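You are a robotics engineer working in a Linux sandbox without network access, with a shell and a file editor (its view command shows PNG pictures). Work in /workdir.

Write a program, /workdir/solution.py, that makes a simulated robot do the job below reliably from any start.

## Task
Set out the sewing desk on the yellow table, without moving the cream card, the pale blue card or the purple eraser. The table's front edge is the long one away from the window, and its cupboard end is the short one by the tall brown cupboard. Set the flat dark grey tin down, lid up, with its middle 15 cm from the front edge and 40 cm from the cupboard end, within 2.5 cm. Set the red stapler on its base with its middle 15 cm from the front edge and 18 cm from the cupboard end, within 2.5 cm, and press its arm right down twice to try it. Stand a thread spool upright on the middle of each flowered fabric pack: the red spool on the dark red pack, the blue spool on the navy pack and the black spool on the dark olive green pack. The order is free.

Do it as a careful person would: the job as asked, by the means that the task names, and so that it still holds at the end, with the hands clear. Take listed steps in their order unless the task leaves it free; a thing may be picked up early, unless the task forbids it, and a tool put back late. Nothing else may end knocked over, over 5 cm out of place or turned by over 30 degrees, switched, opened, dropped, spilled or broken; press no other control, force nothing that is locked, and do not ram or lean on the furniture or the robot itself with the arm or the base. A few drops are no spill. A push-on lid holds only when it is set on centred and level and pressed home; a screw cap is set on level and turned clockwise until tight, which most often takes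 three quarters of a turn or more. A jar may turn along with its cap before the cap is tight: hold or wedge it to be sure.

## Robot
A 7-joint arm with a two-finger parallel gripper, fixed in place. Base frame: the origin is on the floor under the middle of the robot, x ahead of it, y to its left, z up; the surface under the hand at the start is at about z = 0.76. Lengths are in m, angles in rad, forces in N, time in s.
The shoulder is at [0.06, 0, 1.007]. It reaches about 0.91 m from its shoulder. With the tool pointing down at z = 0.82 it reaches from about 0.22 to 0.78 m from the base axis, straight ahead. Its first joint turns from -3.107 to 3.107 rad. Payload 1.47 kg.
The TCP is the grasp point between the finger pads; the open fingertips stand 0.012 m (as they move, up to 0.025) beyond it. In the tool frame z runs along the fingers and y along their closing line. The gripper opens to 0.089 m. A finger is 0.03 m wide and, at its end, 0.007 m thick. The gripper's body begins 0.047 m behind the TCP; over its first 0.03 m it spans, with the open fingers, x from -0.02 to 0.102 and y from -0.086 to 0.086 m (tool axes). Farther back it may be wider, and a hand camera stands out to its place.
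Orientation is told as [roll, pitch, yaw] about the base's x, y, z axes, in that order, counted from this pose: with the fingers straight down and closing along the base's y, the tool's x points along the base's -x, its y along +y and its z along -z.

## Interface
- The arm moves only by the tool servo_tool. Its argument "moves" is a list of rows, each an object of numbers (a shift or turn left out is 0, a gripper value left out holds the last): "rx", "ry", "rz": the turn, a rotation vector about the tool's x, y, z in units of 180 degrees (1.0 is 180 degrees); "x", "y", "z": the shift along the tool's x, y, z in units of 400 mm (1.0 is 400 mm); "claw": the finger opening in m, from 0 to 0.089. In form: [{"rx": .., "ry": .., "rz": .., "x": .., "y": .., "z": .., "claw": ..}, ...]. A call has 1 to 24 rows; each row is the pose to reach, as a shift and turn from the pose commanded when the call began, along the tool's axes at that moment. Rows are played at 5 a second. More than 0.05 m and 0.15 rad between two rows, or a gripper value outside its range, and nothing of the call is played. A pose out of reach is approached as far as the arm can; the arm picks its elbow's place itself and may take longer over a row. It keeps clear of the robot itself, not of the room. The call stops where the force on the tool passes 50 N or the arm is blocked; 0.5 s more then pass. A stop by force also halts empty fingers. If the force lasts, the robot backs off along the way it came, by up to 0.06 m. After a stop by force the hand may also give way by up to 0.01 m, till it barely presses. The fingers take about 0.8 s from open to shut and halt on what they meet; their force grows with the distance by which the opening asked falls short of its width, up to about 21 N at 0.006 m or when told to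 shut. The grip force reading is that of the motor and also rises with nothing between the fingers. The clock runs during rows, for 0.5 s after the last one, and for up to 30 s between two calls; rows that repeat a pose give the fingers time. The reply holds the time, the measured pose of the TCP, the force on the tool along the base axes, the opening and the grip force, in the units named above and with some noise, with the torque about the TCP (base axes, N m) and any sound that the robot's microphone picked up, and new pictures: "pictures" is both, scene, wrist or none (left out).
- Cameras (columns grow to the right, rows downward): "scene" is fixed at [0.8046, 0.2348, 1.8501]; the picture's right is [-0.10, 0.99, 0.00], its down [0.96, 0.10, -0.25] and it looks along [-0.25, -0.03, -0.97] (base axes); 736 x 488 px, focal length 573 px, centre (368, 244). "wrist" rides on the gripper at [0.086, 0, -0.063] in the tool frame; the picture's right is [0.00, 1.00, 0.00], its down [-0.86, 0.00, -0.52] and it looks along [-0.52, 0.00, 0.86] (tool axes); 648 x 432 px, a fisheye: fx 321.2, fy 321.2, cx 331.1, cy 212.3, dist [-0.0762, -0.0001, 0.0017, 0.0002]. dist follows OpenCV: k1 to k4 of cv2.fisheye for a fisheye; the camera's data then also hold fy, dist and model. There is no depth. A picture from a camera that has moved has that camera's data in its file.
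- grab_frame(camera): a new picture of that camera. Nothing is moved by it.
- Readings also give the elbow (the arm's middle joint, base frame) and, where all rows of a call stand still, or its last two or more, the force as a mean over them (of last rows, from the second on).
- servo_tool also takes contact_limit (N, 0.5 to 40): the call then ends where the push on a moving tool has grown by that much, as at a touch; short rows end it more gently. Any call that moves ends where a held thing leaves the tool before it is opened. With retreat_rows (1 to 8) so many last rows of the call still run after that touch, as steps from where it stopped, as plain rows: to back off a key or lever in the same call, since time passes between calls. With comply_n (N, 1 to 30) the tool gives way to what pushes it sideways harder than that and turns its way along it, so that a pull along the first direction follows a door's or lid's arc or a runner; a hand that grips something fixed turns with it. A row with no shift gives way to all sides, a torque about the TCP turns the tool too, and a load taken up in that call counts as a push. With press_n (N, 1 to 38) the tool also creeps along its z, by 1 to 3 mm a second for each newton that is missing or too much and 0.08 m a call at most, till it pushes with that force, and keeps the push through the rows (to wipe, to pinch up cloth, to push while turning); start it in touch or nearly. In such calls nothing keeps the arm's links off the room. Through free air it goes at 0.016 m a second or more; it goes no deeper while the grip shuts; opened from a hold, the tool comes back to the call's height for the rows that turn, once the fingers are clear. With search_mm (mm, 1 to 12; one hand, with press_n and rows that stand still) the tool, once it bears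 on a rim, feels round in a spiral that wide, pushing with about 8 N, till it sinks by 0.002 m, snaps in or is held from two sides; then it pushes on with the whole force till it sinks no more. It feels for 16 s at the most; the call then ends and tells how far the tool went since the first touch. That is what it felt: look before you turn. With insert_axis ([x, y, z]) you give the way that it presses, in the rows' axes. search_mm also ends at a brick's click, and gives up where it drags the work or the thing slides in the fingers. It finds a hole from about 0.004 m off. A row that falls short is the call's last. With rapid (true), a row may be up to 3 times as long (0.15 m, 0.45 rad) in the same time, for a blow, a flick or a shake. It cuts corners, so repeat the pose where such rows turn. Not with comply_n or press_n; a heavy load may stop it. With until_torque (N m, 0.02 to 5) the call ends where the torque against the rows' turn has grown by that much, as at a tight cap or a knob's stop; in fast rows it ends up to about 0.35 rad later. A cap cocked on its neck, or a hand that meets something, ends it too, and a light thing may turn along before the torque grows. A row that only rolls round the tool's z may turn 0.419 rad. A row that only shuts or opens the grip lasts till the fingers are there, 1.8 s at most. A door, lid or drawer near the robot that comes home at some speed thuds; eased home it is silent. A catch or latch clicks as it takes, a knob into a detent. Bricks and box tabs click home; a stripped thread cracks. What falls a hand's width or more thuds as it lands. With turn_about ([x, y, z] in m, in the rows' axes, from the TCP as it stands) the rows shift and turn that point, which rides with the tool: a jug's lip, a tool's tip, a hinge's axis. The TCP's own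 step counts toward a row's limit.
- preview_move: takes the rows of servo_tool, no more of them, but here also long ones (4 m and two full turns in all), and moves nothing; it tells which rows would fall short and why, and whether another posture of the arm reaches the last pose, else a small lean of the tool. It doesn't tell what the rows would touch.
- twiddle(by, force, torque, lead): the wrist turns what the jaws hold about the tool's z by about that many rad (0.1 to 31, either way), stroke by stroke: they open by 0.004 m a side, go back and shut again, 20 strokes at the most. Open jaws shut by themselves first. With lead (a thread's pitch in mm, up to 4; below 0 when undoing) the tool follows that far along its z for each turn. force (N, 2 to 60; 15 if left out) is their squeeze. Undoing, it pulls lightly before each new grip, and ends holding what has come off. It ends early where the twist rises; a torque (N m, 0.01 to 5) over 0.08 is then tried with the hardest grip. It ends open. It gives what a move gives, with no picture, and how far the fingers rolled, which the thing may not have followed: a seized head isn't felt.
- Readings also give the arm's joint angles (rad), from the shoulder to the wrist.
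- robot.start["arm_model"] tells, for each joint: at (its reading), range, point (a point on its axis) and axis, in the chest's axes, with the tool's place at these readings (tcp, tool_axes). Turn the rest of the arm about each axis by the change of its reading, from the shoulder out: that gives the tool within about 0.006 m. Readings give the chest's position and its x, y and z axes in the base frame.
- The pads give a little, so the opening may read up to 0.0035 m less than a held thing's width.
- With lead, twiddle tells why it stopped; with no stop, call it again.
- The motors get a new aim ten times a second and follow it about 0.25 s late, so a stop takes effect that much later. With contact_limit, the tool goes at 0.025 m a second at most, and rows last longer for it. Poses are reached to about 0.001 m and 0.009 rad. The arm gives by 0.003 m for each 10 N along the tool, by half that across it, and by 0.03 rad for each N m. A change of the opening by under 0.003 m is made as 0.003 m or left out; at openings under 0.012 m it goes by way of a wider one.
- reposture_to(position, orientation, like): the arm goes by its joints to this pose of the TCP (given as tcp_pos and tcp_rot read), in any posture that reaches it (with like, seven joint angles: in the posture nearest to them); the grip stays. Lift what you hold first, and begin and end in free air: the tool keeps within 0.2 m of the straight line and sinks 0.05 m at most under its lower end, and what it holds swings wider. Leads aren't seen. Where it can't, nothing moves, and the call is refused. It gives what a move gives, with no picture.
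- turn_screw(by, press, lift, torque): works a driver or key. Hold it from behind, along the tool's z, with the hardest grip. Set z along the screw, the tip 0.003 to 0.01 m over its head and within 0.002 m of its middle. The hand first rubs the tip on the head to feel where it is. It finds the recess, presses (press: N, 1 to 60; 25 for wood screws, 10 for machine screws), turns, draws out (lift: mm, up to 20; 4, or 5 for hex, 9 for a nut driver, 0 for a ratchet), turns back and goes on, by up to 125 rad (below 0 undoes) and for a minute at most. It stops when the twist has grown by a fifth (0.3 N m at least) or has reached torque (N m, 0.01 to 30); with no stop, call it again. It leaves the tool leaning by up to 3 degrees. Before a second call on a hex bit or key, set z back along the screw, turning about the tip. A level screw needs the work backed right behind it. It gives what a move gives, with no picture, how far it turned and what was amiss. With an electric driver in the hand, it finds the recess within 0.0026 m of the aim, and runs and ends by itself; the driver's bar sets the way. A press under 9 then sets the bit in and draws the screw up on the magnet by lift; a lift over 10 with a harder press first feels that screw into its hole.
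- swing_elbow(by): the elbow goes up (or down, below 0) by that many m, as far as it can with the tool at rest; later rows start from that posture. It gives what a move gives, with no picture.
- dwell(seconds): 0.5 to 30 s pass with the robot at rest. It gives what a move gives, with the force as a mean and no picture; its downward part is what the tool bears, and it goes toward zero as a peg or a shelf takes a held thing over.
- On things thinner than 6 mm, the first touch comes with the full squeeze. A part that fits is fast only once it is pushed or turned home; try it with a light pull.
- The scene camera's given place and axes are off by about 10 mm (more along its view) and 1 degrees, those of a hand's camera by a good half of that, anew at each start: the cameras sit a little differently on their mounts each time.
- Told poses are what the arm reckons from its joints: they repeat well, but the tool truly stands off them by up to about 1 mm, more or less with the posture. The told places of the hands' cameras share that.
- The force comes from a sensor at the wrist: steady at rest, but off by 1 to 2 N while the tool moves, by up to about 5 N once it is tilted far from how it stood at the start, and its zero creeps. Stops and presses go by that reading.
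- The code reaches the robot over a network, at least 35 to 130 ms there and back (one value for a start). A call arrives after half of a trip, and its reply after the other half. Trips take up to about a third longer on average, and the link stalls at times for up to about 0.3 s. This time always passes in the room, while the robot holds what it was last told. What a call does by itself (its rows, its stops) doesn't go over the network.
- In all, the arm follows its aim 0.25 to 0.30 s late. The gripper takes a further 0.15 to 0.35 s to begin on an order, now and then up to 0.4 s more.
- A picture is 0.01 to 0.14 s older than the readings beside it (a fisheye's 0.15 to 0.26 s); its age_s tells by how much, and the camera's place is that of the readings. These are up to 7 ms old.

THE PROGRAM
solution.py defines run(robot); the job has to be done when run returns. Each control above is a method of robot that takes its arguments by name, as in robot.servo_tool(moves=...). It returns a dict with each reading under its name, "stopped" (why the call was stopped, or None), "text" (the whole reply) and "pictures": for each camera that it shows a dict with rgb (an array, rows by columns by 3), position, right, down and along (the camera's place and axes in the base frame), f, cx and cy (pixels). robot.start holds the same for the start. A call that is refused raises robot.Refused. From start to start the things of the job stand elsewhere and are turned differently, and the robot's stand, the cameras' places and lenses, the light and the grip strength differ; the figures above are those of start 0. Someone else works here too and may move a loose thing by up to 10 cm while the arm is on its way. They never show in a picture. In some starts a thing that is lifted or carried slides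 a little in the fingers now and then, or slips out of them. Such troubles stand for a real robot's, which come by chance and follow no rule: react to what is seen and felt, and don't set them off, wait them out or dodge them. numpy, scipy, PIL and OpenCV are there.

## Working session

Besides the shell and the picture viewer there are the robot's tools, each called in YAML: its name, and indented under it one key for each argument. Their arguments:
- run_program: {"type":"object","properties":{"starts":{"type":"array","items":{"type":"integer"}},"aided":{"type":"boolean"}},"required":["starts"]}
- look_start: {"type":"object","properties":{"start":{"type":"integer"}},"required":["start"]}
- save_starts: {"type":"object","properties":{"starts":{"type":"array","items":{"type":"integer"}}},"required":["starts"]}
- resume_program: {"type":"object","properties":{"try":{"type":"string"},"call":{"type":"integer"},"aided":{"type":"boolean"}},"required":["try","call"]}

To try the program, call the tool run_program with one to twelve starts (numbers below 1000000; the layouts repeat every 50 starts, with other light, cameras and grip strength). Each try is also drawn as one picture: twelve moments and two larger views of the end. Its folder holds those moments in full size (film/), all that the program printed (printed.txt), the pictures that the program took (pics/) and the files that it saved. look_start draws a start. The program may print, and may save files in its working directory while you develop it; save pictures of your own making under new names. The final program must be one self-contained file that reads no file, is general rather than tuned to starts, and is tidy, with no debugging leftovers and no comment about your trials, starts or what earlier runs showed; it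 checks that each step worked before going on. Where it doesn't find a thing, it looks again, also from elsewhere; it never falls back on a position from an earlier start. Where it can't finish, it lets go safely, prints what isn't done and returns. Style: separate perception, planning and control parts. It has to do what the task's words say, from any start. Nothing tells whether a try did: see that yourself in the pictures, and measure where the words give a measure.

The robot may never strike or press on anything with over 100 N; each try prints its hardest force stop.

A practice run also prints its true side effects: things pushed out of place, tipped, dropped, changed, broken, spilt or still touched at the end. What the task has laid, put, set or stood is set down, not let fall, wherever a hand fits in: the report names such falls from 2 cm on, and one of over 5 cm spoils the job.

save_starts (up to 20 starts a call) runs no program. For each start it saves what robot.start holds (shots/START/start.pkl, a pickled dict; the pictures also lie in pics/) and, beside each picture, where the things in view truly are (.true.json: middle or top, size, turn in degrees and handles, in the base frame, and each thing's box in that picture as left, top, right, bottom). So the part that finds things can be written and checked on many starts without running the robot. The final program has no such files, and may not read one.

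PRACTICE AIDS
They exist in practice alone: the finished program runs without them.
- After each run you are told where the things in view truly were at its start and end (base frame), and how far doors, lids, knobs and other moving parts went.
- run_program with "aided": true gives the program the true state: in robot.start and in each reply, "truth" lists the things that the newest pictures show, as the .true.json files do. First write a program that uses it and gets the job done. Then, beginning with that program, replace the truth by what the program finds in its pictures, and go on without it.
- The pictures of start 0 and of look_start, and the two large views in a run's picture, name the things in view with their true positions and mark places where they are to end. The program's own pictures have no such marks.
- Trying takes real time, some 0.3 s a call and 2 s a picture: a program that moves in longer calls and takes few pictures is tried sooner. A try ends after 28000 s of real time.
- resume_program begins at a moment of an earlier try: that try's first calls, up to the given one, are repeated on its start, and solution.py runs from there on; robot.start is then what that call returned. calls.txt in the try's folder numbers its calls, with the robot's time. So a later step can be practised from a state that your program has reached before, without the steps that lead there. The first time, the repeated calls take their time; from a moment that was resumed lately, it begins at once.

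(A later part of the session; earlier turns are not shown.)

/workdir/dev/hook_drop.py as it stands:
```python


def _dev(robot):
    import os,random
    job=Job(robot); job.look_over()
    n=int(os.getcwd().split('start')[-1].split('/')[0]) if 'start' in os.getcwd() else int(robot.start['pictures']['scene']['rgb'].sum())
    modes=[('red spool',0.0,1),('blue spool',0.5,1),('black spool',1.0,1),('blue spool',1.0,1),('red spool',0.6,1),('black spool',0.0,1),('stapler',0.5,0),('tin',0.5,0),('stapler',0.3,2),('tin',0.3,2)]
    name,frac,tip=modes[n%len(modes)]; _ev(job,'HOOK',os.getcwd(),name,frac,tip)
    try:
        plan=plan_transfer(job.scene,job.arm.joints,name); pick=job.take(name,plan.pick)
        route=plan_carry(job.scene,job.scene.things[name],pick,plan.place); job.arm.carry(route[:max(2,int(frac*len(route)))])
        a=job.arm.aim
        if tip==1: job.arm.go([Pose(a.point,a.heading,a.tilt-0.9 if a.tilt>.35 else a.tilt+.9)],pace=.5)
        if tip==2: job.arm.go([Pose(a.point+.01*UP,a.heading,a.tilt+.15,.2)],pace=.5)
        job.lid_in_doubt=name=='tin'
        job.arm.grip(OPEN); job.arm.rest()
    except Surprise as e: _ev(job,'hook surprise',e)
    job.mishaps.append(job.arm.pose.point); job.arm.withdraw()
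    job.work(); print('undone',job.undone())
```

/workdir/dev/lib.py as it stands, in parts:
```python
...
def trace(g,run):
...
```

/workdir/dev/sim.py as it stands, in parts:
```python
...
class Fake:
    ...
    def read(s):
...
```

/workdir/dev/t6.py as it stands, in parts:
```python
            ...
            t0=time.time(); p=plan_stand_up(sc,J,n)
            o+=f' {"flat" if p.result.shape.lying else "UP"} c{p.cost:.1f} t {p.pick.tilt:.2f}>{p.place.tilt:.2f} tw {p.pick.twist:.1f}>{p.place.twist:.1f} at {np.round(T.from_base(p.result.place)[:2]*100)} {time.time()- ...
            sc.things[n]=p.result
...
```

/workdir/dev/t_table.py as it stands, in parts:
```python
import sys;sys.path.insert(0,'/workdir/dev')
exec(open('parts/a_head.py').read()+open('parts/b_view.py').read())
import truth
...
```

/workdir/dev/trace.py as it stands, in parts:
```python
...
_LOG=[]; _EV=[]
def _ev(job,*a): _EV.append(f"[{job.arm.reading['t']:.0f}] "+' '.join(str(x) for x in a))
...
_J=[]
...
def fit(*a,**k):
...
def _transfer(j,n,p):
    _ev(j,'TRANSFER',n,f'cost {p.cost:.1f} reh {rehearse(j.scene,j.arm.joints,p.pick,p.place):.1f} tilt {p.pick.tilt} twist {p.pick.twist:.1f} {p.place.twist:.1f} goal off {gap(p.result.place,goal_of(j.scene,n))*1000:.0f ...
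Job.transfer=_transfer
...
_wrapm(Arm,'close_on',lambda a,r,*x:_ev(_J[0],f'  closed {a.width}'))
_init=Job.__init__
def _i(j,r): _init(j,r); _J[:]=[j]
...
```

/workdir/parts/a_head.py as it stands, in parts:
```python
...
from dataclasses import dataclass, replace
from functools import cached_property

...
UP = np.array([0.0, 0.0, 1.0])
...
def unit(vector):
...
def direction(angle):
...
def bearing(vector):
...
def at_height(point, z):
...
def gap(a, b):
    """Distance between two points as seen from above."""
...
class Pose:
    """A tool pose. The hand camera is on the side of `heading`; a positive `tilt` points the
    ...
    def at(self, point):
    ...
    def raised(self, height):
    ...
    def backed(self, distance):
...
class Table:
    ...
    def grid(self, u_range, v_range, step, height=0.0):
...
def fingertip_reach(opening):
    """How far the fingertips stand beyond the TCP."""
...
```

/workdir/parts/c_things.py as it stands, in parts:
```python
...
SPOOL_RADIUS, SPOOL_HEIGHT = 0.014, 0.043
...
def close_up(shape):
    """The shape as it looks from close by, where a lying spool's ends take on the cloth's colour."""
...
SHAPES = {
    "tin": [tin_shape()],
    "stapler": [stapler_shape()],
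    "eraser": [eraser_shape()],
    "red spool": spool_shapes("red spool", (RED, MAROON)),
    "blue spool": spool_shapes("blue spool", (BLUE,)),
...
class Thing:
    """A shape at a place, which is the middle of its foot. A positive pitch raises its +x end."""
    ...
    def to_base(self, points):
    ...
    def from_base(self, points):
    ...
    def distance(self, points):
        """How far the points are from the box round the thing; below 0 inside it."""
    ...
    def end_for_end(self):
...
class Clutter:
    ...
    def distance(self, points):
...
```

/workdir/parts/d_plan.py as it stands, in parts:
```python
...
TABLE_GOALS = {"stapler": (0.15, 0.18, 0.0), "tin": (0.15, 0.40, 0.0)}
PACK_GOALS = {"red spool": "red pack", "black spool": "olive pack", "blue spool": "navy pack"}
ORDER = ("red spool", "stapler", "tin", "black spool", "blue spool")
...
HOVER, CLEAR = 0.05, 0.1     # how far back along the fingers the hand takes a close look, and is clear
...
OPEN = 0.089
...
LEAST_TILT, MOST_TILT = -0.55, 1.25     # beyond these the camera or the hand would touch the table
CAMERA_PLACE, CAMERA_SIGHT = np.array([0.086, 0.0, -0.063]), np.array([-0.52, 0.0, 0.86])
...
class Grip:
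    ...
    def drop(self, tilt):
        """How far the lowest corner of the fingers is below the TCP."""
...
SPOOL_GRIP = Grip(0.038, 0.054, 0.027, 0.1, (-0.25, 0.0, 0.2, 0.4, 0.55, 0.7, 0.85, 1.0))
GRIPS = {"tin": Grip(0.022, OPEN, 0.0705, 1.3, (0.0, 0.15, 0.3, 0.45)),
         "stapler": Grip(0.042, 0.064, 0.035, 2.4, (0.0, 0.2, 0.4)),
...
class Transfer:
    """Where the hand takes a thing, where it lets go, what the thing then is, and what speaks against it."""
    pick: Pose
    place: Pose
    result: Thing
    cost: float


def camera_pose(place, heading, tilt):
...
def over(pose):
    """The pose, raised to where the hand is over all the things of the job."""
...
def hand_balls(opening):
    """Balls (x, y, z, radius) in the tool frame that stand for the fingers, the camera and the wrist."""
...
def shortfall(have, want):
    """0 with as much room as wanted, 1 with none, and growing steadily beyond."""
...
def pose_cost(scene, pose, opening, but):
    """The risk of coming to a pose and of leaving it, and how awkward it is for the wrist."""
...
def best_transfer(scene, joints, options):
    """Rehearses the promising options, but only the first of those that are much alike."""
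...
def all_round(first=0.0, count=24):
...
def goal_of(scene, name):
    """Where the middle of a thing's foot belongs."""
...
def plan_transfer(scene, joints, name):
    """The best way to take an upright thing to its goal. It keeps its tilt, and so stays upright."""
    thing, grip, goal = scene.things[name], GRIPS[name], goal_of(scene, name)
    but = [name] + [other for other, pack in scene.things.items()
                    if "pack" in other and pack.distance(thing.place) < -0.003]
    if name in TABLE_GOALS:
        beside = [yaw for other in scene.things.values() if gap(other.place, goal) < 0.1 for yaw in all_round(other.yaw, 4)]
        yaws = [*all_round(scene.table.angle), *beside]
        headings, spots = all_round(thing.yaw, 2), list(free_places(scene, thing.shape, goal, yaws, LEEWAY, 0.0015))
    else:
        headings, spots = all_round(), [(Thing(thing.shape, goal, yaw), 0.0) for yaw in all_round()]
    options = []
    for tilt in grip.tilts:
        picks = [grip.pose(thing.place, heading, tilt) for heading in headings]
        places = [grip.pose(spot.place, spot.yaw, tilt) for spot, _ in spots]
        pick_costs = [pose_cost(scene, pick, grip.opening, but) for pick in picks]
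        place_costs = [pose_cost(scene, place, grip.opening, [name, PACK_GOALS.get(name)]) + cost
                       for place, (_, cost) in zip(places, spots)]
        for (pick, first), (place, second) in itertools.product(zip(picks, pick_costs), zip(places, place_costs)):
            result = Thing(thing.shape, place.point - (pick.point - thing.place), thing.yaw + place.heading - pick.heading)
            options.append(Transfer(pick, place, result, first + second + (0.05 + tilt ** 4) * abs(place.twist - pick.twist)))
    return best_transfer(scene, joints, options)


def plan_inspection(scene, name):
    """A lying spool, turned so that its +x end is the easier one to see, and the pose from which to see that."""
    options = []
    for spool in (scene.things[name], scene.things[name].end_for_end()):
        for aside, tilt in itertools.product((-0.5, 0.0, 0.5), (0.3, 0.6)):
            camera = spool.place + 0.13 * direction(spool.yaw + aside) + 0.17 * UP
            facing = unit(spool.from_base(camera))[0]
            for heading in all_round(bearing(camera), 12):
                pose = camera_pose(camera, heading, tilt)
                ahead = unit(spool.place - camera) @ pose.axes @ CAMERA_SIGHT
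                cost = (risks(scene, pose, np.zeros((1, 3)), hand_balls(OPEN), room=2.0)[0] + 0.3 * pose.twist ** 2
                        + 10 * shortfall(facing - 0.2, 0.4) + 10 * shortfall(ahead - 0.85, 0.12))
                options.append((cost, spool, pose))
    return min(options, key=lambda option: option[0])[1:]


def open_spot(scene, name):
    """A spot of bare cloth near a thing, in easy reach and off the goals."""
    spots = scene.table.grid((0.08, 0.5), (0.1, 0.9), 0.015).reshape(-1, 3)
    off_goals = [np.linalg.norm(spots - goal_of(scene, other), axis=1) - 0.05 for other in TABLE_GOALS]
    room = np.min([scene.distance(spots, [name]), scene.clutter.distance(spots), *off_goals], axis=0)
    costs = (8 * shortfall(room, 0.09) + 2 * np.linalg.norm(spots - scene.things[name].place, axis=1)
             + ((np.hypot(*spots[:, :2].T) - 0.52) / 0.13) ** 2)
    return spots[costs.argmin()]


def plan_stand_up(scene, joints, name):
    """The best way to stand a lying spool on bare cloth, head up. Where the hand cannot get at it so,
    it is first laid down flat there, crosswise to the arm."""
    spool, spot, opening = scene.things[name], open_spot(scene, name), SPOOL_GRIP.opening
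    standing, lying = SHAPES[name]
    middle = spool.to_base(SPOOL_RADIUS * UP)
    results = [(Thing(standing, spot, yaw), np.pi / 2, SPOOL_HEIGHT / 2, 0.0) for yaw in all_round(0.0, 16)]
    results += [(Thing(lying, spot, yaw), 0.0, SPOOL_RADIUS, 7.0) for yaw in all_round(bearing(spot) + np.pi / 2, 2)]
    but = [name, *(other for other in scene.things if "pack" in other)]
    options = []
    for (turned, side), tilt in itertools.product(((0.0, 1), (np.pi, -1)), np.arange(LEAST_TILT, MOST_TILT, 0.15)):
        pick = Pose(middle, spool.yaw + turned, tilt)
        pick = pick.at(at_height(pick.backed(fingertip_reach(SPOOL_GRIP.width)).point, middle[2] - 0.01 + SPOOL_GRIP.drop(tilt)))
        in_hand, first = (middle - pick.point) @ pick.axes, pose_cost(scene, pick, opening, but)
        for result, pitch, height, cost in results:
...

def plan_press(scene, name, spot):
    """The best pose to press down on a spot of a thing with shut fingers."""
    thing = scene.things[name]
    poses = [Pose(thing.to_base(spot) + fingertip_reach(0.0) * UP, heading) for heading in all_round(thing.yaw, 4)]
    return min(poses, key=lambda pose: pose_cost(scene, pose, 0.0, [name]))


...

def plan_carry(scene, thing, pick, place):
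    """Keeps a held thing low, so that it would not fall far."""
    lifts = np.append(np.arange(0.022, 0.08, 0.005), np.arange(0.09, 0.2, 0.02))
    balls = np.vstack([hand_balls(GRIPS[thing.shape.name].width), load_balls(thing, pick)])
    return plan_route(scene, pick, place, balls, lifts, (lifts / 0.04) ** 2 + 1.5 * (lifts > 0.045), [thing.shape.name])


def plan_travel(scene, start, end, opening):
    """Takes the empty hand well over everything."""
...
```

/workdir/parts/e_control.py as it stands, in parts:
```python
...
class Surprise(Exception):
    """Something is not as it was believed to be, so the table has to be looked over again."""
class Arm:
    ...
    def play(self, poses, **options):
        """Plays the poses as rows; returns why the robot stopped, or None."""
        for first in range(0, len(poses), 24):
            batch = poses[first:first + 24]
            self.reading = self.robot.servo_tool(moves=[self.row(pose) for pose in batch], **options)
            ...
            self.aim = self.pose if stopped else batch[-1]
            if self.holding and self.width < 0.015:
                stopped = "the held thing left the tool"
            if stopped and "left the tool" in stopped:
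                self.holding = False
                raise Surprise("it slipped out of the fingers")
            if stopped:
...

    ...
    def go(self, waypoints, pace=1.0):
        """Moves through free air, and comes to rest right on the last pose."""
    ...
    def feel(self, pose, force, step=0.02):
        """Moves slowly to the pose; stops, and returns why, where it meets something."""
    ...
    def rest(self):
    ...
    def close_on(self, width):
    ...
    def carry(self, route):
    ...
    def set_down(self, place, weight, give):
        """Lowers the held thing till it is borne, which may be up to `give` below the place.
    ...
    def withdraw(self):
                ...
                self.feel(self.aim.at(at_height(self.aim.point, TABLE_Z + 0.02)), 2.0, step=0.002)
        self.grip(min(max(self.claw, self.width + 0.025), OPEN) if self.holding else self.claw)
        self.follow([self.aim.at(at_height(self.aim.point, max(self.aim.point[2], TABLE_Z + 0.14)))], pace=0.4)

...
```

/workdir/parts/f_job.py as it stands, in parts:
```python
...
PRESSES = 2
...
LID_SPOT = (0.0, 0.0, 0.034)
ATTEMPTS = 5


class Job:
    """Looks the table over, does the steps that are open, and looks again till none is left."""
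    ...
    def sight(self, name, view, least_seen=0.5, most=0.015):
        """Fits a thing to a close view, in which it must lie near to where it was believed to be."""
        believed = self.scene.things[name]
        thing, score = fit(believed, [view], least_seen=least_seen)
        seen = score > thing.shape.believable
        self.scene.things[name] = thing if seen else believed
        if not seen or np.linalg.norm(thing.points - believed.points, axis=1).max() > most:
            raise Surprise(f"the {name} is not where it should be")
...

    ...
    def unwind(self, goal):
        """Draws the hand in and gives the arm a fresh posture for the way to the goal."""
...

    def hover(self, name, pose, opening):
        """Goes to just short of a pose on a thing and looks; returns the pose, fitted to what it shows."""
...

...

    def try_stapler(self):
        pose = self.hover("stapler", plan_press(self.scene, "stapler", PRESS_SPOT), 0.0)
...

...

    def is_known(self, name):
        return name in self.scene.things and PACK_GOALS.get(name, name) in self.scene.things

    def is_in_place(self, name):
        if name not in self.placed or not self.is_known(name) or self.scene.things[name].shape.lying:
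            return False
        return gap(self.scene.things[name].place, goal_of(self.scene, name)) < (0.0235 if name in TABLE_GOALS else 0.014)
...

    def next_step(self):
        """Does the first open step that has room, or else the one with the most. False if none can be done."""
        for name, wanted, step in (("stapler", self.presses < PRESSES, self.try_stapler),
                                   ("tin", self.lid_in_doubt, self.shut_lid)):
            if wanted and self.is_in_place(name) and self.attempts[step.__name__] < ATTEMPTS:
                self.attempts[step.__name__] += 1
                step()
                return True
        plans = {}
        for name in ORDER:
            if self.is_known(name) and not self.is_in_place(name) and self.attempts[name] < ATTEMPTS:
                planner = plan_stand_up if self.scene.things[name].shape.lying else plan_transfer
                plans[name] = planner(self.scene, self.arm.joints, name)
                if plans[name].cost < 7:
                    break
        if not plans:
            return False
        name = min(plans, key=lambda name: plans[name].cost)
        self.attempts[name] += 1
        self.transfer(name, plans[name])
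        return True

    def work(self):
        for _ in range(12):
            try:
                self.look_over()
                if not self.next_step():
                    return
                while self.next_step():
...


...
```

```bash
cd /workdir && python3 - <<'E'
p='parts/d_plan.py'; s=open(p).read()
a=s.index('def plan_inspection'); b=s.index('def plan_press')
s=s[:a]+'''def plan_inspection(scene, name):
    """A lying spool, turned so that its +x end is the easier one to see, and the pose from which to see that."""
    options = []
    for spool in (scene.things[name], scene.things[name].end_for_end()):
        for aside, heading, tilt in itertools.product((-0.5, 0.0, 0.5), all_round(0.0, 12), (0.3, 0.6)):
            camera = spool.place + 0.17 * direction(spool.yaw + aside) + 0.21 * UP
            pose = camera_pose(camera, heading, tilt)
            facing, ahead = unit(spool.from_base(camera))[0], unit(spool.place - camera) @ pose.axes @ CAMERA_SIGHT
            cost = 10 * shortfall(facing - 0.2, 0.45) + 10 * shortfall(ahead - 0.85, 0.12)
            options.append((cost + pose_cost(scene, pose, OPEN, ()), spool, pose))
    return min(options, key=lambda option: option[0])[1:]


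def open_spot(scene, name):
    """A spot of bare cloth near a thing, in easy reach and off the goals."""
    spots = scene.table.grid((0.08, 0.5), (0.1, 0.9), 0.015).reshape(-1, 3)
    off_goals = [np.linalg.norm(spots - goal_of(scene, other), axis=1) - 0.05 for other in TABLE_GOALS]
    room = np.min([scene.distance(spots, [name]), scene.clutter.distance(spots), *off_goals], axis=0)
    costs = (8 * shortfall(room, 0.09) + 2 * np.linalg.norm(spots - scene.things[name].place, axis=1)
             + ((np.hypot(*spots[:, :2].T) - 0.52) / 0.13) ** 2)
    return spots[costs.argmin()]


def plan_turnover(scene, joints, spool, results):
    """The best way to make a lying spool into one of the results, which come with their costs. Taken by its
    sides, it tips with the hand; taken by its ends, it comes to lie flat."""
    name, middle = spool.shape.name, spool.to_base(SPOOL_RADIUS * UP)
    but = [name, *(other for other in scene.things if "pack" in other)]
    options = []
    for quarters, tilt in itertools.product(range(4), np.arange(LEAST_TILT, MOST_TILT, 0.15)):
        turned, tipping = quarters * np.pi / 2, (1, 0, -1, 0)[quarters]
        grip = SPOOL_GRIP if tipping else END_GRIP
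        pick = Pose(middle, spool.yaw + turned, tilt).backed(fingertip_reach(grip.width))
        pick = pick.at(at_height(pick.point, middle[2] - 0.01 + grip.drop(tilt)))
        in_hand = (middle - pick.point) @ pick.axes
        first = pose_cost(scene, pick, grip.opening, but) + (0 if tipping else 1 + 10 * abs(spool.pitch))
        for result, cost in results:
            pitch, height = (0.0, SPOOL_RADIUS) if result.shape.lying else (np.pi / 2, SPOOL_HEIGHT / 2)
            place = Pose(np.zeros(3), result.yaw + turned, tilt + tipping * (pitch - spool.pitch))
            place = place.at(result.place + height * UP - place.to_base(in_hand))
            if LEAST_TILT <= place.tilt <= MOST_TILT and (tipping or result.shape.lying):
                cost += first + pose_cost(scene, place, grip.opening, [name]) + 0.05 * abs(place.twist - pick.twist)
                options.append(Transfer(grip, pick, place, result, cost))
    return best_transfer(scene, joints, options)


def plan_stand_up(scene, joints, name):
    """The best way to stand a lying spool on bare cloth, head up, or else to lay it there so that this can be done."""
    spot, (standing, lying) = open_spot(scene, name), SHAPES[name]
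    upright = [(Thing(standing, spot, yaw), 0.0) for yaw in all_round(0.0, 16)]
    flat = [Thing(lying, spot, yaw) for yaw in all_round(bearing(spot), 6)]
    flat = [(spool, 3 + plan_turnover(scene, joints, spool, upright).cost) for spool in flat]
    return plan_turnover(scene, joints, scene.things[name], upright + flat)


'''+s[b:]
s=s.replace('''    """Where the hand takes a thing, where it lets go, what the thing then is, and what speaks against it."""
    pick: Pose''','''    """How and where the hand takes a thing, where it lets go, what the thing then is, and what speaks against it."""
    grip: Grip
    pick: Pose''')
s=s.replace("options.append(Transfer(pick, place, result, first + second","options.append(Transfer(grip, pick, place, result, first + second")
s=s.replace('''GRIPS = {"tin"''','''END_GRIP = replace(SPOOL_GRIP, opening=0.068, width=SPOOL_HEIGHT)
GRIPS = {"tin"''')
s=s.replace('''def plan_carry(scene, thing, pick, place):''','''def plan_carry(scene, thing, grip, pick, place):''').replace("hand_balls(GRIPS[thing.shape.name].width)","hand_balls(grip.width)")
open(p,'w').write(s)
E
sed -i 's/{"flat" if p.result.shape.lying else "UP"}/{"flat" if p.result.shape.lying else "UP"}{"-ends"*(p.grip is END_GRIP)}/' dev/t6.py; python3 dev/t6.py | cut -c1-220
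```

```text
015_start232 [474. 394.   6.] 167 -16 [(np.float64(0.75), np.float64(4.9)), (np.float64(0.64), np.float64(14.8))]
   insp risk 0.0 tw 2.0 face 0.32 ahead 0.90 | flat c5.6 t 0.35>0.07 tw -0.2>1.1 at [26. 61.] 1s; UP c2.3 t -0.40>1.17 tw -2.1>-1.2 at [26. 61.] 1s;
   insp risk 0.0 tw 2.0 face 0.32 ahead 0.90 | flat c4.9 t 0.35>0.07 tw -0.2>0.0 at [26. 61.] 1s; UP c1.7 t -0.40>1.17 tw 0.0>-1.2 at [26. 61.] 1s;
   insp risk 0.5 tw 0.4 face 0.63 ahead 0.90 | flat c6.0 t 0.05>0.05 tw 0.9>1.0 at [26. 61.] 1s; UP c2.3 t -0.40>1.17 tw -2.1>-1.2 at [26. 61.] 1s;
   insp risk 0.2 tw 0.9 face 0.55 ahead 0.91 | UP c2.2 t -0.55>1.02 tw 1.7>-1.6 at [26. 61.] 1s;
   insp risk 2.3 tw 0.4 face 0.55 ahead 0.91 | flat c4.9 t 0.20>0.20 tw 0.3>0.0 at [26. 61.] 1s; UP c1.7 t -0.40>1.17 tw 0.0>-1.2 at [26. 61.] 1s;
015_start224 [301. 340.  10.] 171 -32 [(np.float64(0.9), np.float64(6.0))]
   insp risk 0.0 tw -0.1 face 0.88 ahead 0.90 | flat c5.3 t 0.20>-0.36 tw -0.2>-2.1 at [22. 30.] 1s; UP c1.6 t -0.55>1.02 tw 1.0>0.5 at [22. 30.] 2s;
   insp risk 0.0 tw -0.1 face 0.88 ahead 0.90 | UP c2.2 t 0.20>1.21 tw -0.2>0.5 at [22. 30.] 2s;
   insp risk 0.1 tw 0.4 face 0.55 ahead 0.91 | flat c4.8 t 0.05>0.05 tw 0.1>1.0 at [22. 30.] 1s; UP c1.6 t -0.55>1.02 tw 1.0>0.5 at [22. 30.] 2s;
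   insp risk 0.0 tw 1.9 face 0.63 ahead 0.91 | flat c5.3 t 0.35>0.35 tw -1.2>1.1 at [22. 30.] 1s; UP c1.6 t -0.55>1.02 tw 1.0>0.5 at [22. 30.] 2s;
   insp risk 0.0 tw 1.9 face 0.55 ahead 0.91 | flat c5.0 t 0.20>0.20 tw -0.5>1.1 at [22. 30.] 1s; UP c1.6 t -0.55>1.02 tw 1.0>0.5 at [22. 30.] 2s;
015_start228 [459. 627.   7.] 105 -21 []
   insp risk 0.0 tw -0.8 face 0.87 ahead 0.87 | flat-ends c10.6 t 0.35>0.35 tw -0.2>-0.5 at [22. 55.] 1s; UP c1.7 t -0.55>1.02 tw 1.0>-1.3 at [22. 55.] 1s;
   insp risk 0.0 tw -0.8 face 0.87 ahead 0.87 | flat-ends c10.5 t 0.35>0.35 tw -0.2>0.5 at [22. 55.] 1s; UP c1.6 t -0.55>1.02 tw -1.0>-1.3 at [22. 55.] 1s;
   insp risk 0.0 tw -1.4 face 0.55 ahead 0.85 | flat c5.5 t 0.35>0.35 tw 0.3>2.1 at [22. 55.] 1s; UP c1.6 t -0.55>1.02 tw -1.0>-1.3 at [22. 55.] 1s;
   insp risk 0.0 tw 0.5 face 0.55 ahead 0.85 | flat-ends c7.3 t 0.50>0.50 tw -0.5>0.5 at [22. 55.] 1s; UP c1.6 t -0.55>1.02 tw -1.0>-1.3 at [22. 55.] 1s;
   insp risk 0.0 tw 1.6 face 0.55 ahead 0.86 | flat c6.2 t 0.35>0.35 tw -0.1>-1.1 at [22. 55.] 1s; UP c2.0 t 1.10>-0.47 tw -1.1>-0.8 at [22. 55.] 1s;
```

```bash
cd /workdir && python3 - <<'E'
p='parts/f_job.py'; s=open(p).read()
s=s.replace('''        thing, score = fit(believed, [view], least_seen=least_seen)
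        seen = score > thing.shape.believable
        self.scene.things[name] = thing if seen else believed
''','''        thing, score = fit(replace(believed, shape=close_up(believed.shape)), [view], least_seen=least_seen)
        thing, seen = replace(thing, shape=believed.shape), score > believed.shape.believable
        self.scene.things[name] = thing if seen else believed
''')
a=s.index('    def hover('); b=s.index('    def try_stapler')
s=s[:a]+'''    def reach(self, poses, opening):
        """Takes the empty hand over everything to the first of the poses, and on through the others."""
        self.unwind(poses[0])
        self.arm.claw = opening
        self.arm.go([*plan_travel(self.scene, self.arm.aim, poses[0], opening), *poses])

    def hover(self, name, pose, opening):
        """Goes to just short of a pose on a thing and looks; returns the pose, fitted to what it shows."""
        believed = self.scene.things[name]
        self.reach([pose.backed(CLEAR), pose.backed(HOVER)], opening)
        view = self.view()
        thing = self.sight(name, view, least_seen=0.3)
        moved = self.moved(self.scene.things.keys() - {name}, view)
        if moved:
            raise Surprise(f"the {moved[0]} has been moved")
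        return Pose(thing.to_base(believed.from_base(pose.point)), pose.heading + thing.yaw - believed.yaw, pose.tilt)

    def take(self, name, grip, pick):
        """Grips the thing; returns the pose at which that was."""
        pick = self.hover(name, pick, grip.opening)
        thing = self.scene.things[name]
        self.arm.go([pick.backed(HOVER - 0.005)])
        if self.arm.feel(pick, 5.0):
            if not thing.shape.lying or self.arm.pose.point[2] > pick.point[2] + 0.005:
                raise Surprise(f"the fingers met something beside the {name}")
            pick = self.arm.aim.raised(0.001)
            self.arm.go([pick])
        if not thing.shape.lying:
            self.sight(name, self.view(), least_seen=0.2, most=0.008)
            self.scene.things[name] = thing
        self.arm.close_on(grip.width)
        return pick

    def put(self, thing, grip, place):
        """Sets the held thing down as `thing`, lets go and checks that it stays. Returns how far it had slid."""
        name = thing.shape.name
        slid = self.arm.set_down(place, grip.weight, 0.025 if name in PACK_GOALS else 0.008)
        self.scene.things[name] = thing
        self.arm.grip(grip.opening)
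        self.arm.go([place.backed(CLEAR)], pace=0.4)
        self.sight(name, self.view())
        return slid

    def transfer(self, name, plan):
        pick = self.take(name, plan.grip, plan.pick)
        thing = self.scene.things[name]
        doubt, self.lid_in_doubt = self.lid_in_doubt, self.lid_in_doubt or name == "tin"
        route = plan_carry(self.scene, thing, plan.grip, pick, plan.place)
        self.arm.carry(route)
        near = [other for other, each in self.scene.things.items() if other != name and gap(each.place, plan.place.point) < 0.15]
        moved = self.moved(near, self.view())
        if moved:
            self.arm.carry(route[::-1])
            self.put(thing, plan.grip, pick)
            raise Surprise(f"the {moved[0]} has been moved")
        if not thing.shape.lying:
            self.placed.add(name)
        slid = self.put(plan.result, plan.grip, plan.place)
        self.lid_in_doubt = doubt or (name == "tin" and slid > 0.005)

    def stand_up(self, name):
        """Looks which end of a lying spool is its head, and turns it over."""
        self.scene.things[name], pose = plan_inspection(self.scene, name)
        self.reach([pose], OPEN)
        view = self.view()
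        spool = self.sight(name, view)
        if not shows_hole(spool, view):
            self.scene.things[name] = spool.end_for_end()
        self.transfer(name, plan_stand_up(self.scene, self.arm.joints, name))

'''+s[b:]
a=s.index('    def next_step('); b=s.index('    def work(')
s=s[:a]+'''    def next_step(self):
        """Does what is due for a thing just handled. Else it places the first thing that has room,
        or the one with the most. False if nothing can be done."""
        things = self.scene.things
        due = {f"standing up the {name}": partial(self.stand_up, name) for name in things if things[name].shape.lying}
        if self.presses < PRESSES and self.is_in_place("stapler"):
            due["trying the stapler"] = self.try_stapler
        if self.lid_in_doubt and self.is_in_place("tin"):
            due["shutting the tin"] = self.shut_lid
        for title, step in due.items():
            if self.attempts[title] < ATTEMPTS:
                self.attempts[title] += 1
                step()
                return True
        plans = {}
        for name in ORDER:
            if self.is_upright(name) and not self.is_in_place(name) and self.attempts[name] < ATTEMPTS:
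                plans[name] = plan_transfer(self.scene, self.arm.joints, name)
                if plans[name].cost < ROOMY:
                    break
        if not plans:
            return False
        name = min(plans, key=lambda name: plans[name].cost)
        self.attempts[name] += 1
        self.transfer(name, plans[name])
        return True

'''+s[b:]
s=s.replace('''    def is_known(self, name):
        return name in self.scene.things and PACK_GOALS.get(name, name) in self.scene.things

    def is_in_place(self, name):
        if name not in self.placed or not self.is_known(name) or self.scene.things[name].shape.lying:
''','''    def is_upright(self, name):
        """Whether the thing was seen to stand, and its goal is known."""
        things = self.scene.things
        return name in things and not things[name].shape.lying and PACK_GOALS.get(name, name) in things

    def is_in_place(self, name):
        if name not in self.placed or not self.is_upright(name):
''')
s=s.replace('''ATTEMPTS = 5
''','''ATTEMPTS = 5
ROOMY = 7.0             # a plan that costs more than this waits till the others are done
''')
open(p,'w').write(s)
p='parts/a_head.py'; s=open(p).read()
s=s.replace("from functools import cached_property","from functools import cached_property, partial")
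open(p,'w').write(s)
p='parts/e_control.py'; s=open(p).read()
s=s.replace('''            if self.holding and self.width < 0.015:
                stopped = "the held thing left the tool"
            if stopped and "left the tool" in stopped:
                self.holding = False
''','''            if self.holding and (self.width < 0.015 or "left the tool" in (stopped or "")):
                self.holding = False
''')
s=s.replace('''        self.grip(min(max(self.claw, self.width + 0.025), OPEN) if self.holding else self.claw)
''','''        self.grip(self.claw or min(self.width + 0.025, OPEN))
        self.rest()
''')
open(p,'w').write(s)
p='dev/hook_drop.py'; s=open(p).read()
s=s.replace("job.take(name,plan.pick)","job.take(name,plan.grip,plan.pick)").replace("job.scene.things[name],pick","job.scene.things[name],plan.grip,pick")
s=s.replace("a.tilt-0.9 if a.tilt>.35 else a.tilt+.9","a.tilt-1.2 if a.tilt>.6 else a.tilt+(1.2 if a.tilt<.1 else -.9)")
s=s.replace("('red spool',0.0,1),('blue spool',0.5,1),('black spool',1.0,1),('blue spool',1.0,1),('red spool',0.6,1),('black spool',0.0,1),('stapler',0.5,0),('tin',0.5,0),('stapler',0.3,2),('tin',0.3,2)","('red spool',0.0,1),('blue spool',0.5,1),('black spool',1.0,1),('blue spool',0.75,1),('red spool',0.6,1),('black spool',0.0,1),('black spool',0.5,1),('red spool',0.9,1),('black spool',0.75,1),('blue spool',0.0,1)")
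s=s.replace("    job.work(); print","    global ORDER; ORDER=(name,); job.presses=2\n    job.work(); print")
open(p,'w').write(s)
p='dev/trace.py'; s=open(p).read()
s=s.replace("tilt {p.pick.tilt} twist","{\"ends \"*(p.grip is END_GRIP)}{\"to flat \"*p.result.shape.lying}tilt {p.pick.tilt:.2f}>{p.place.tilt:.2f} twist")
s=s.replace("_init=Job.__init__","""_sh=shows_hole
def shows_hole(s,v):
    r=_sh(s,v); _ev(_J[0],'  hole',r,'yaw',round(np.degrees(s.yaw)),'pitch',round(np.degrees(s.pitch)),[(t['tilt'],t['yaw']) for t in _LOG[-1]['truth'] or [] if t['name']=='thread spool' and t['tilt']>20]); return r
_init=Job.__init__""")
open(p,'w').write(s)
E
dev/build.sh dev/trace.py dev/hook_drop.py; grep -n "take\|plan_carry\|Transfer\|is_known" dev/sim.py
```

```text
1761 solution.py
```

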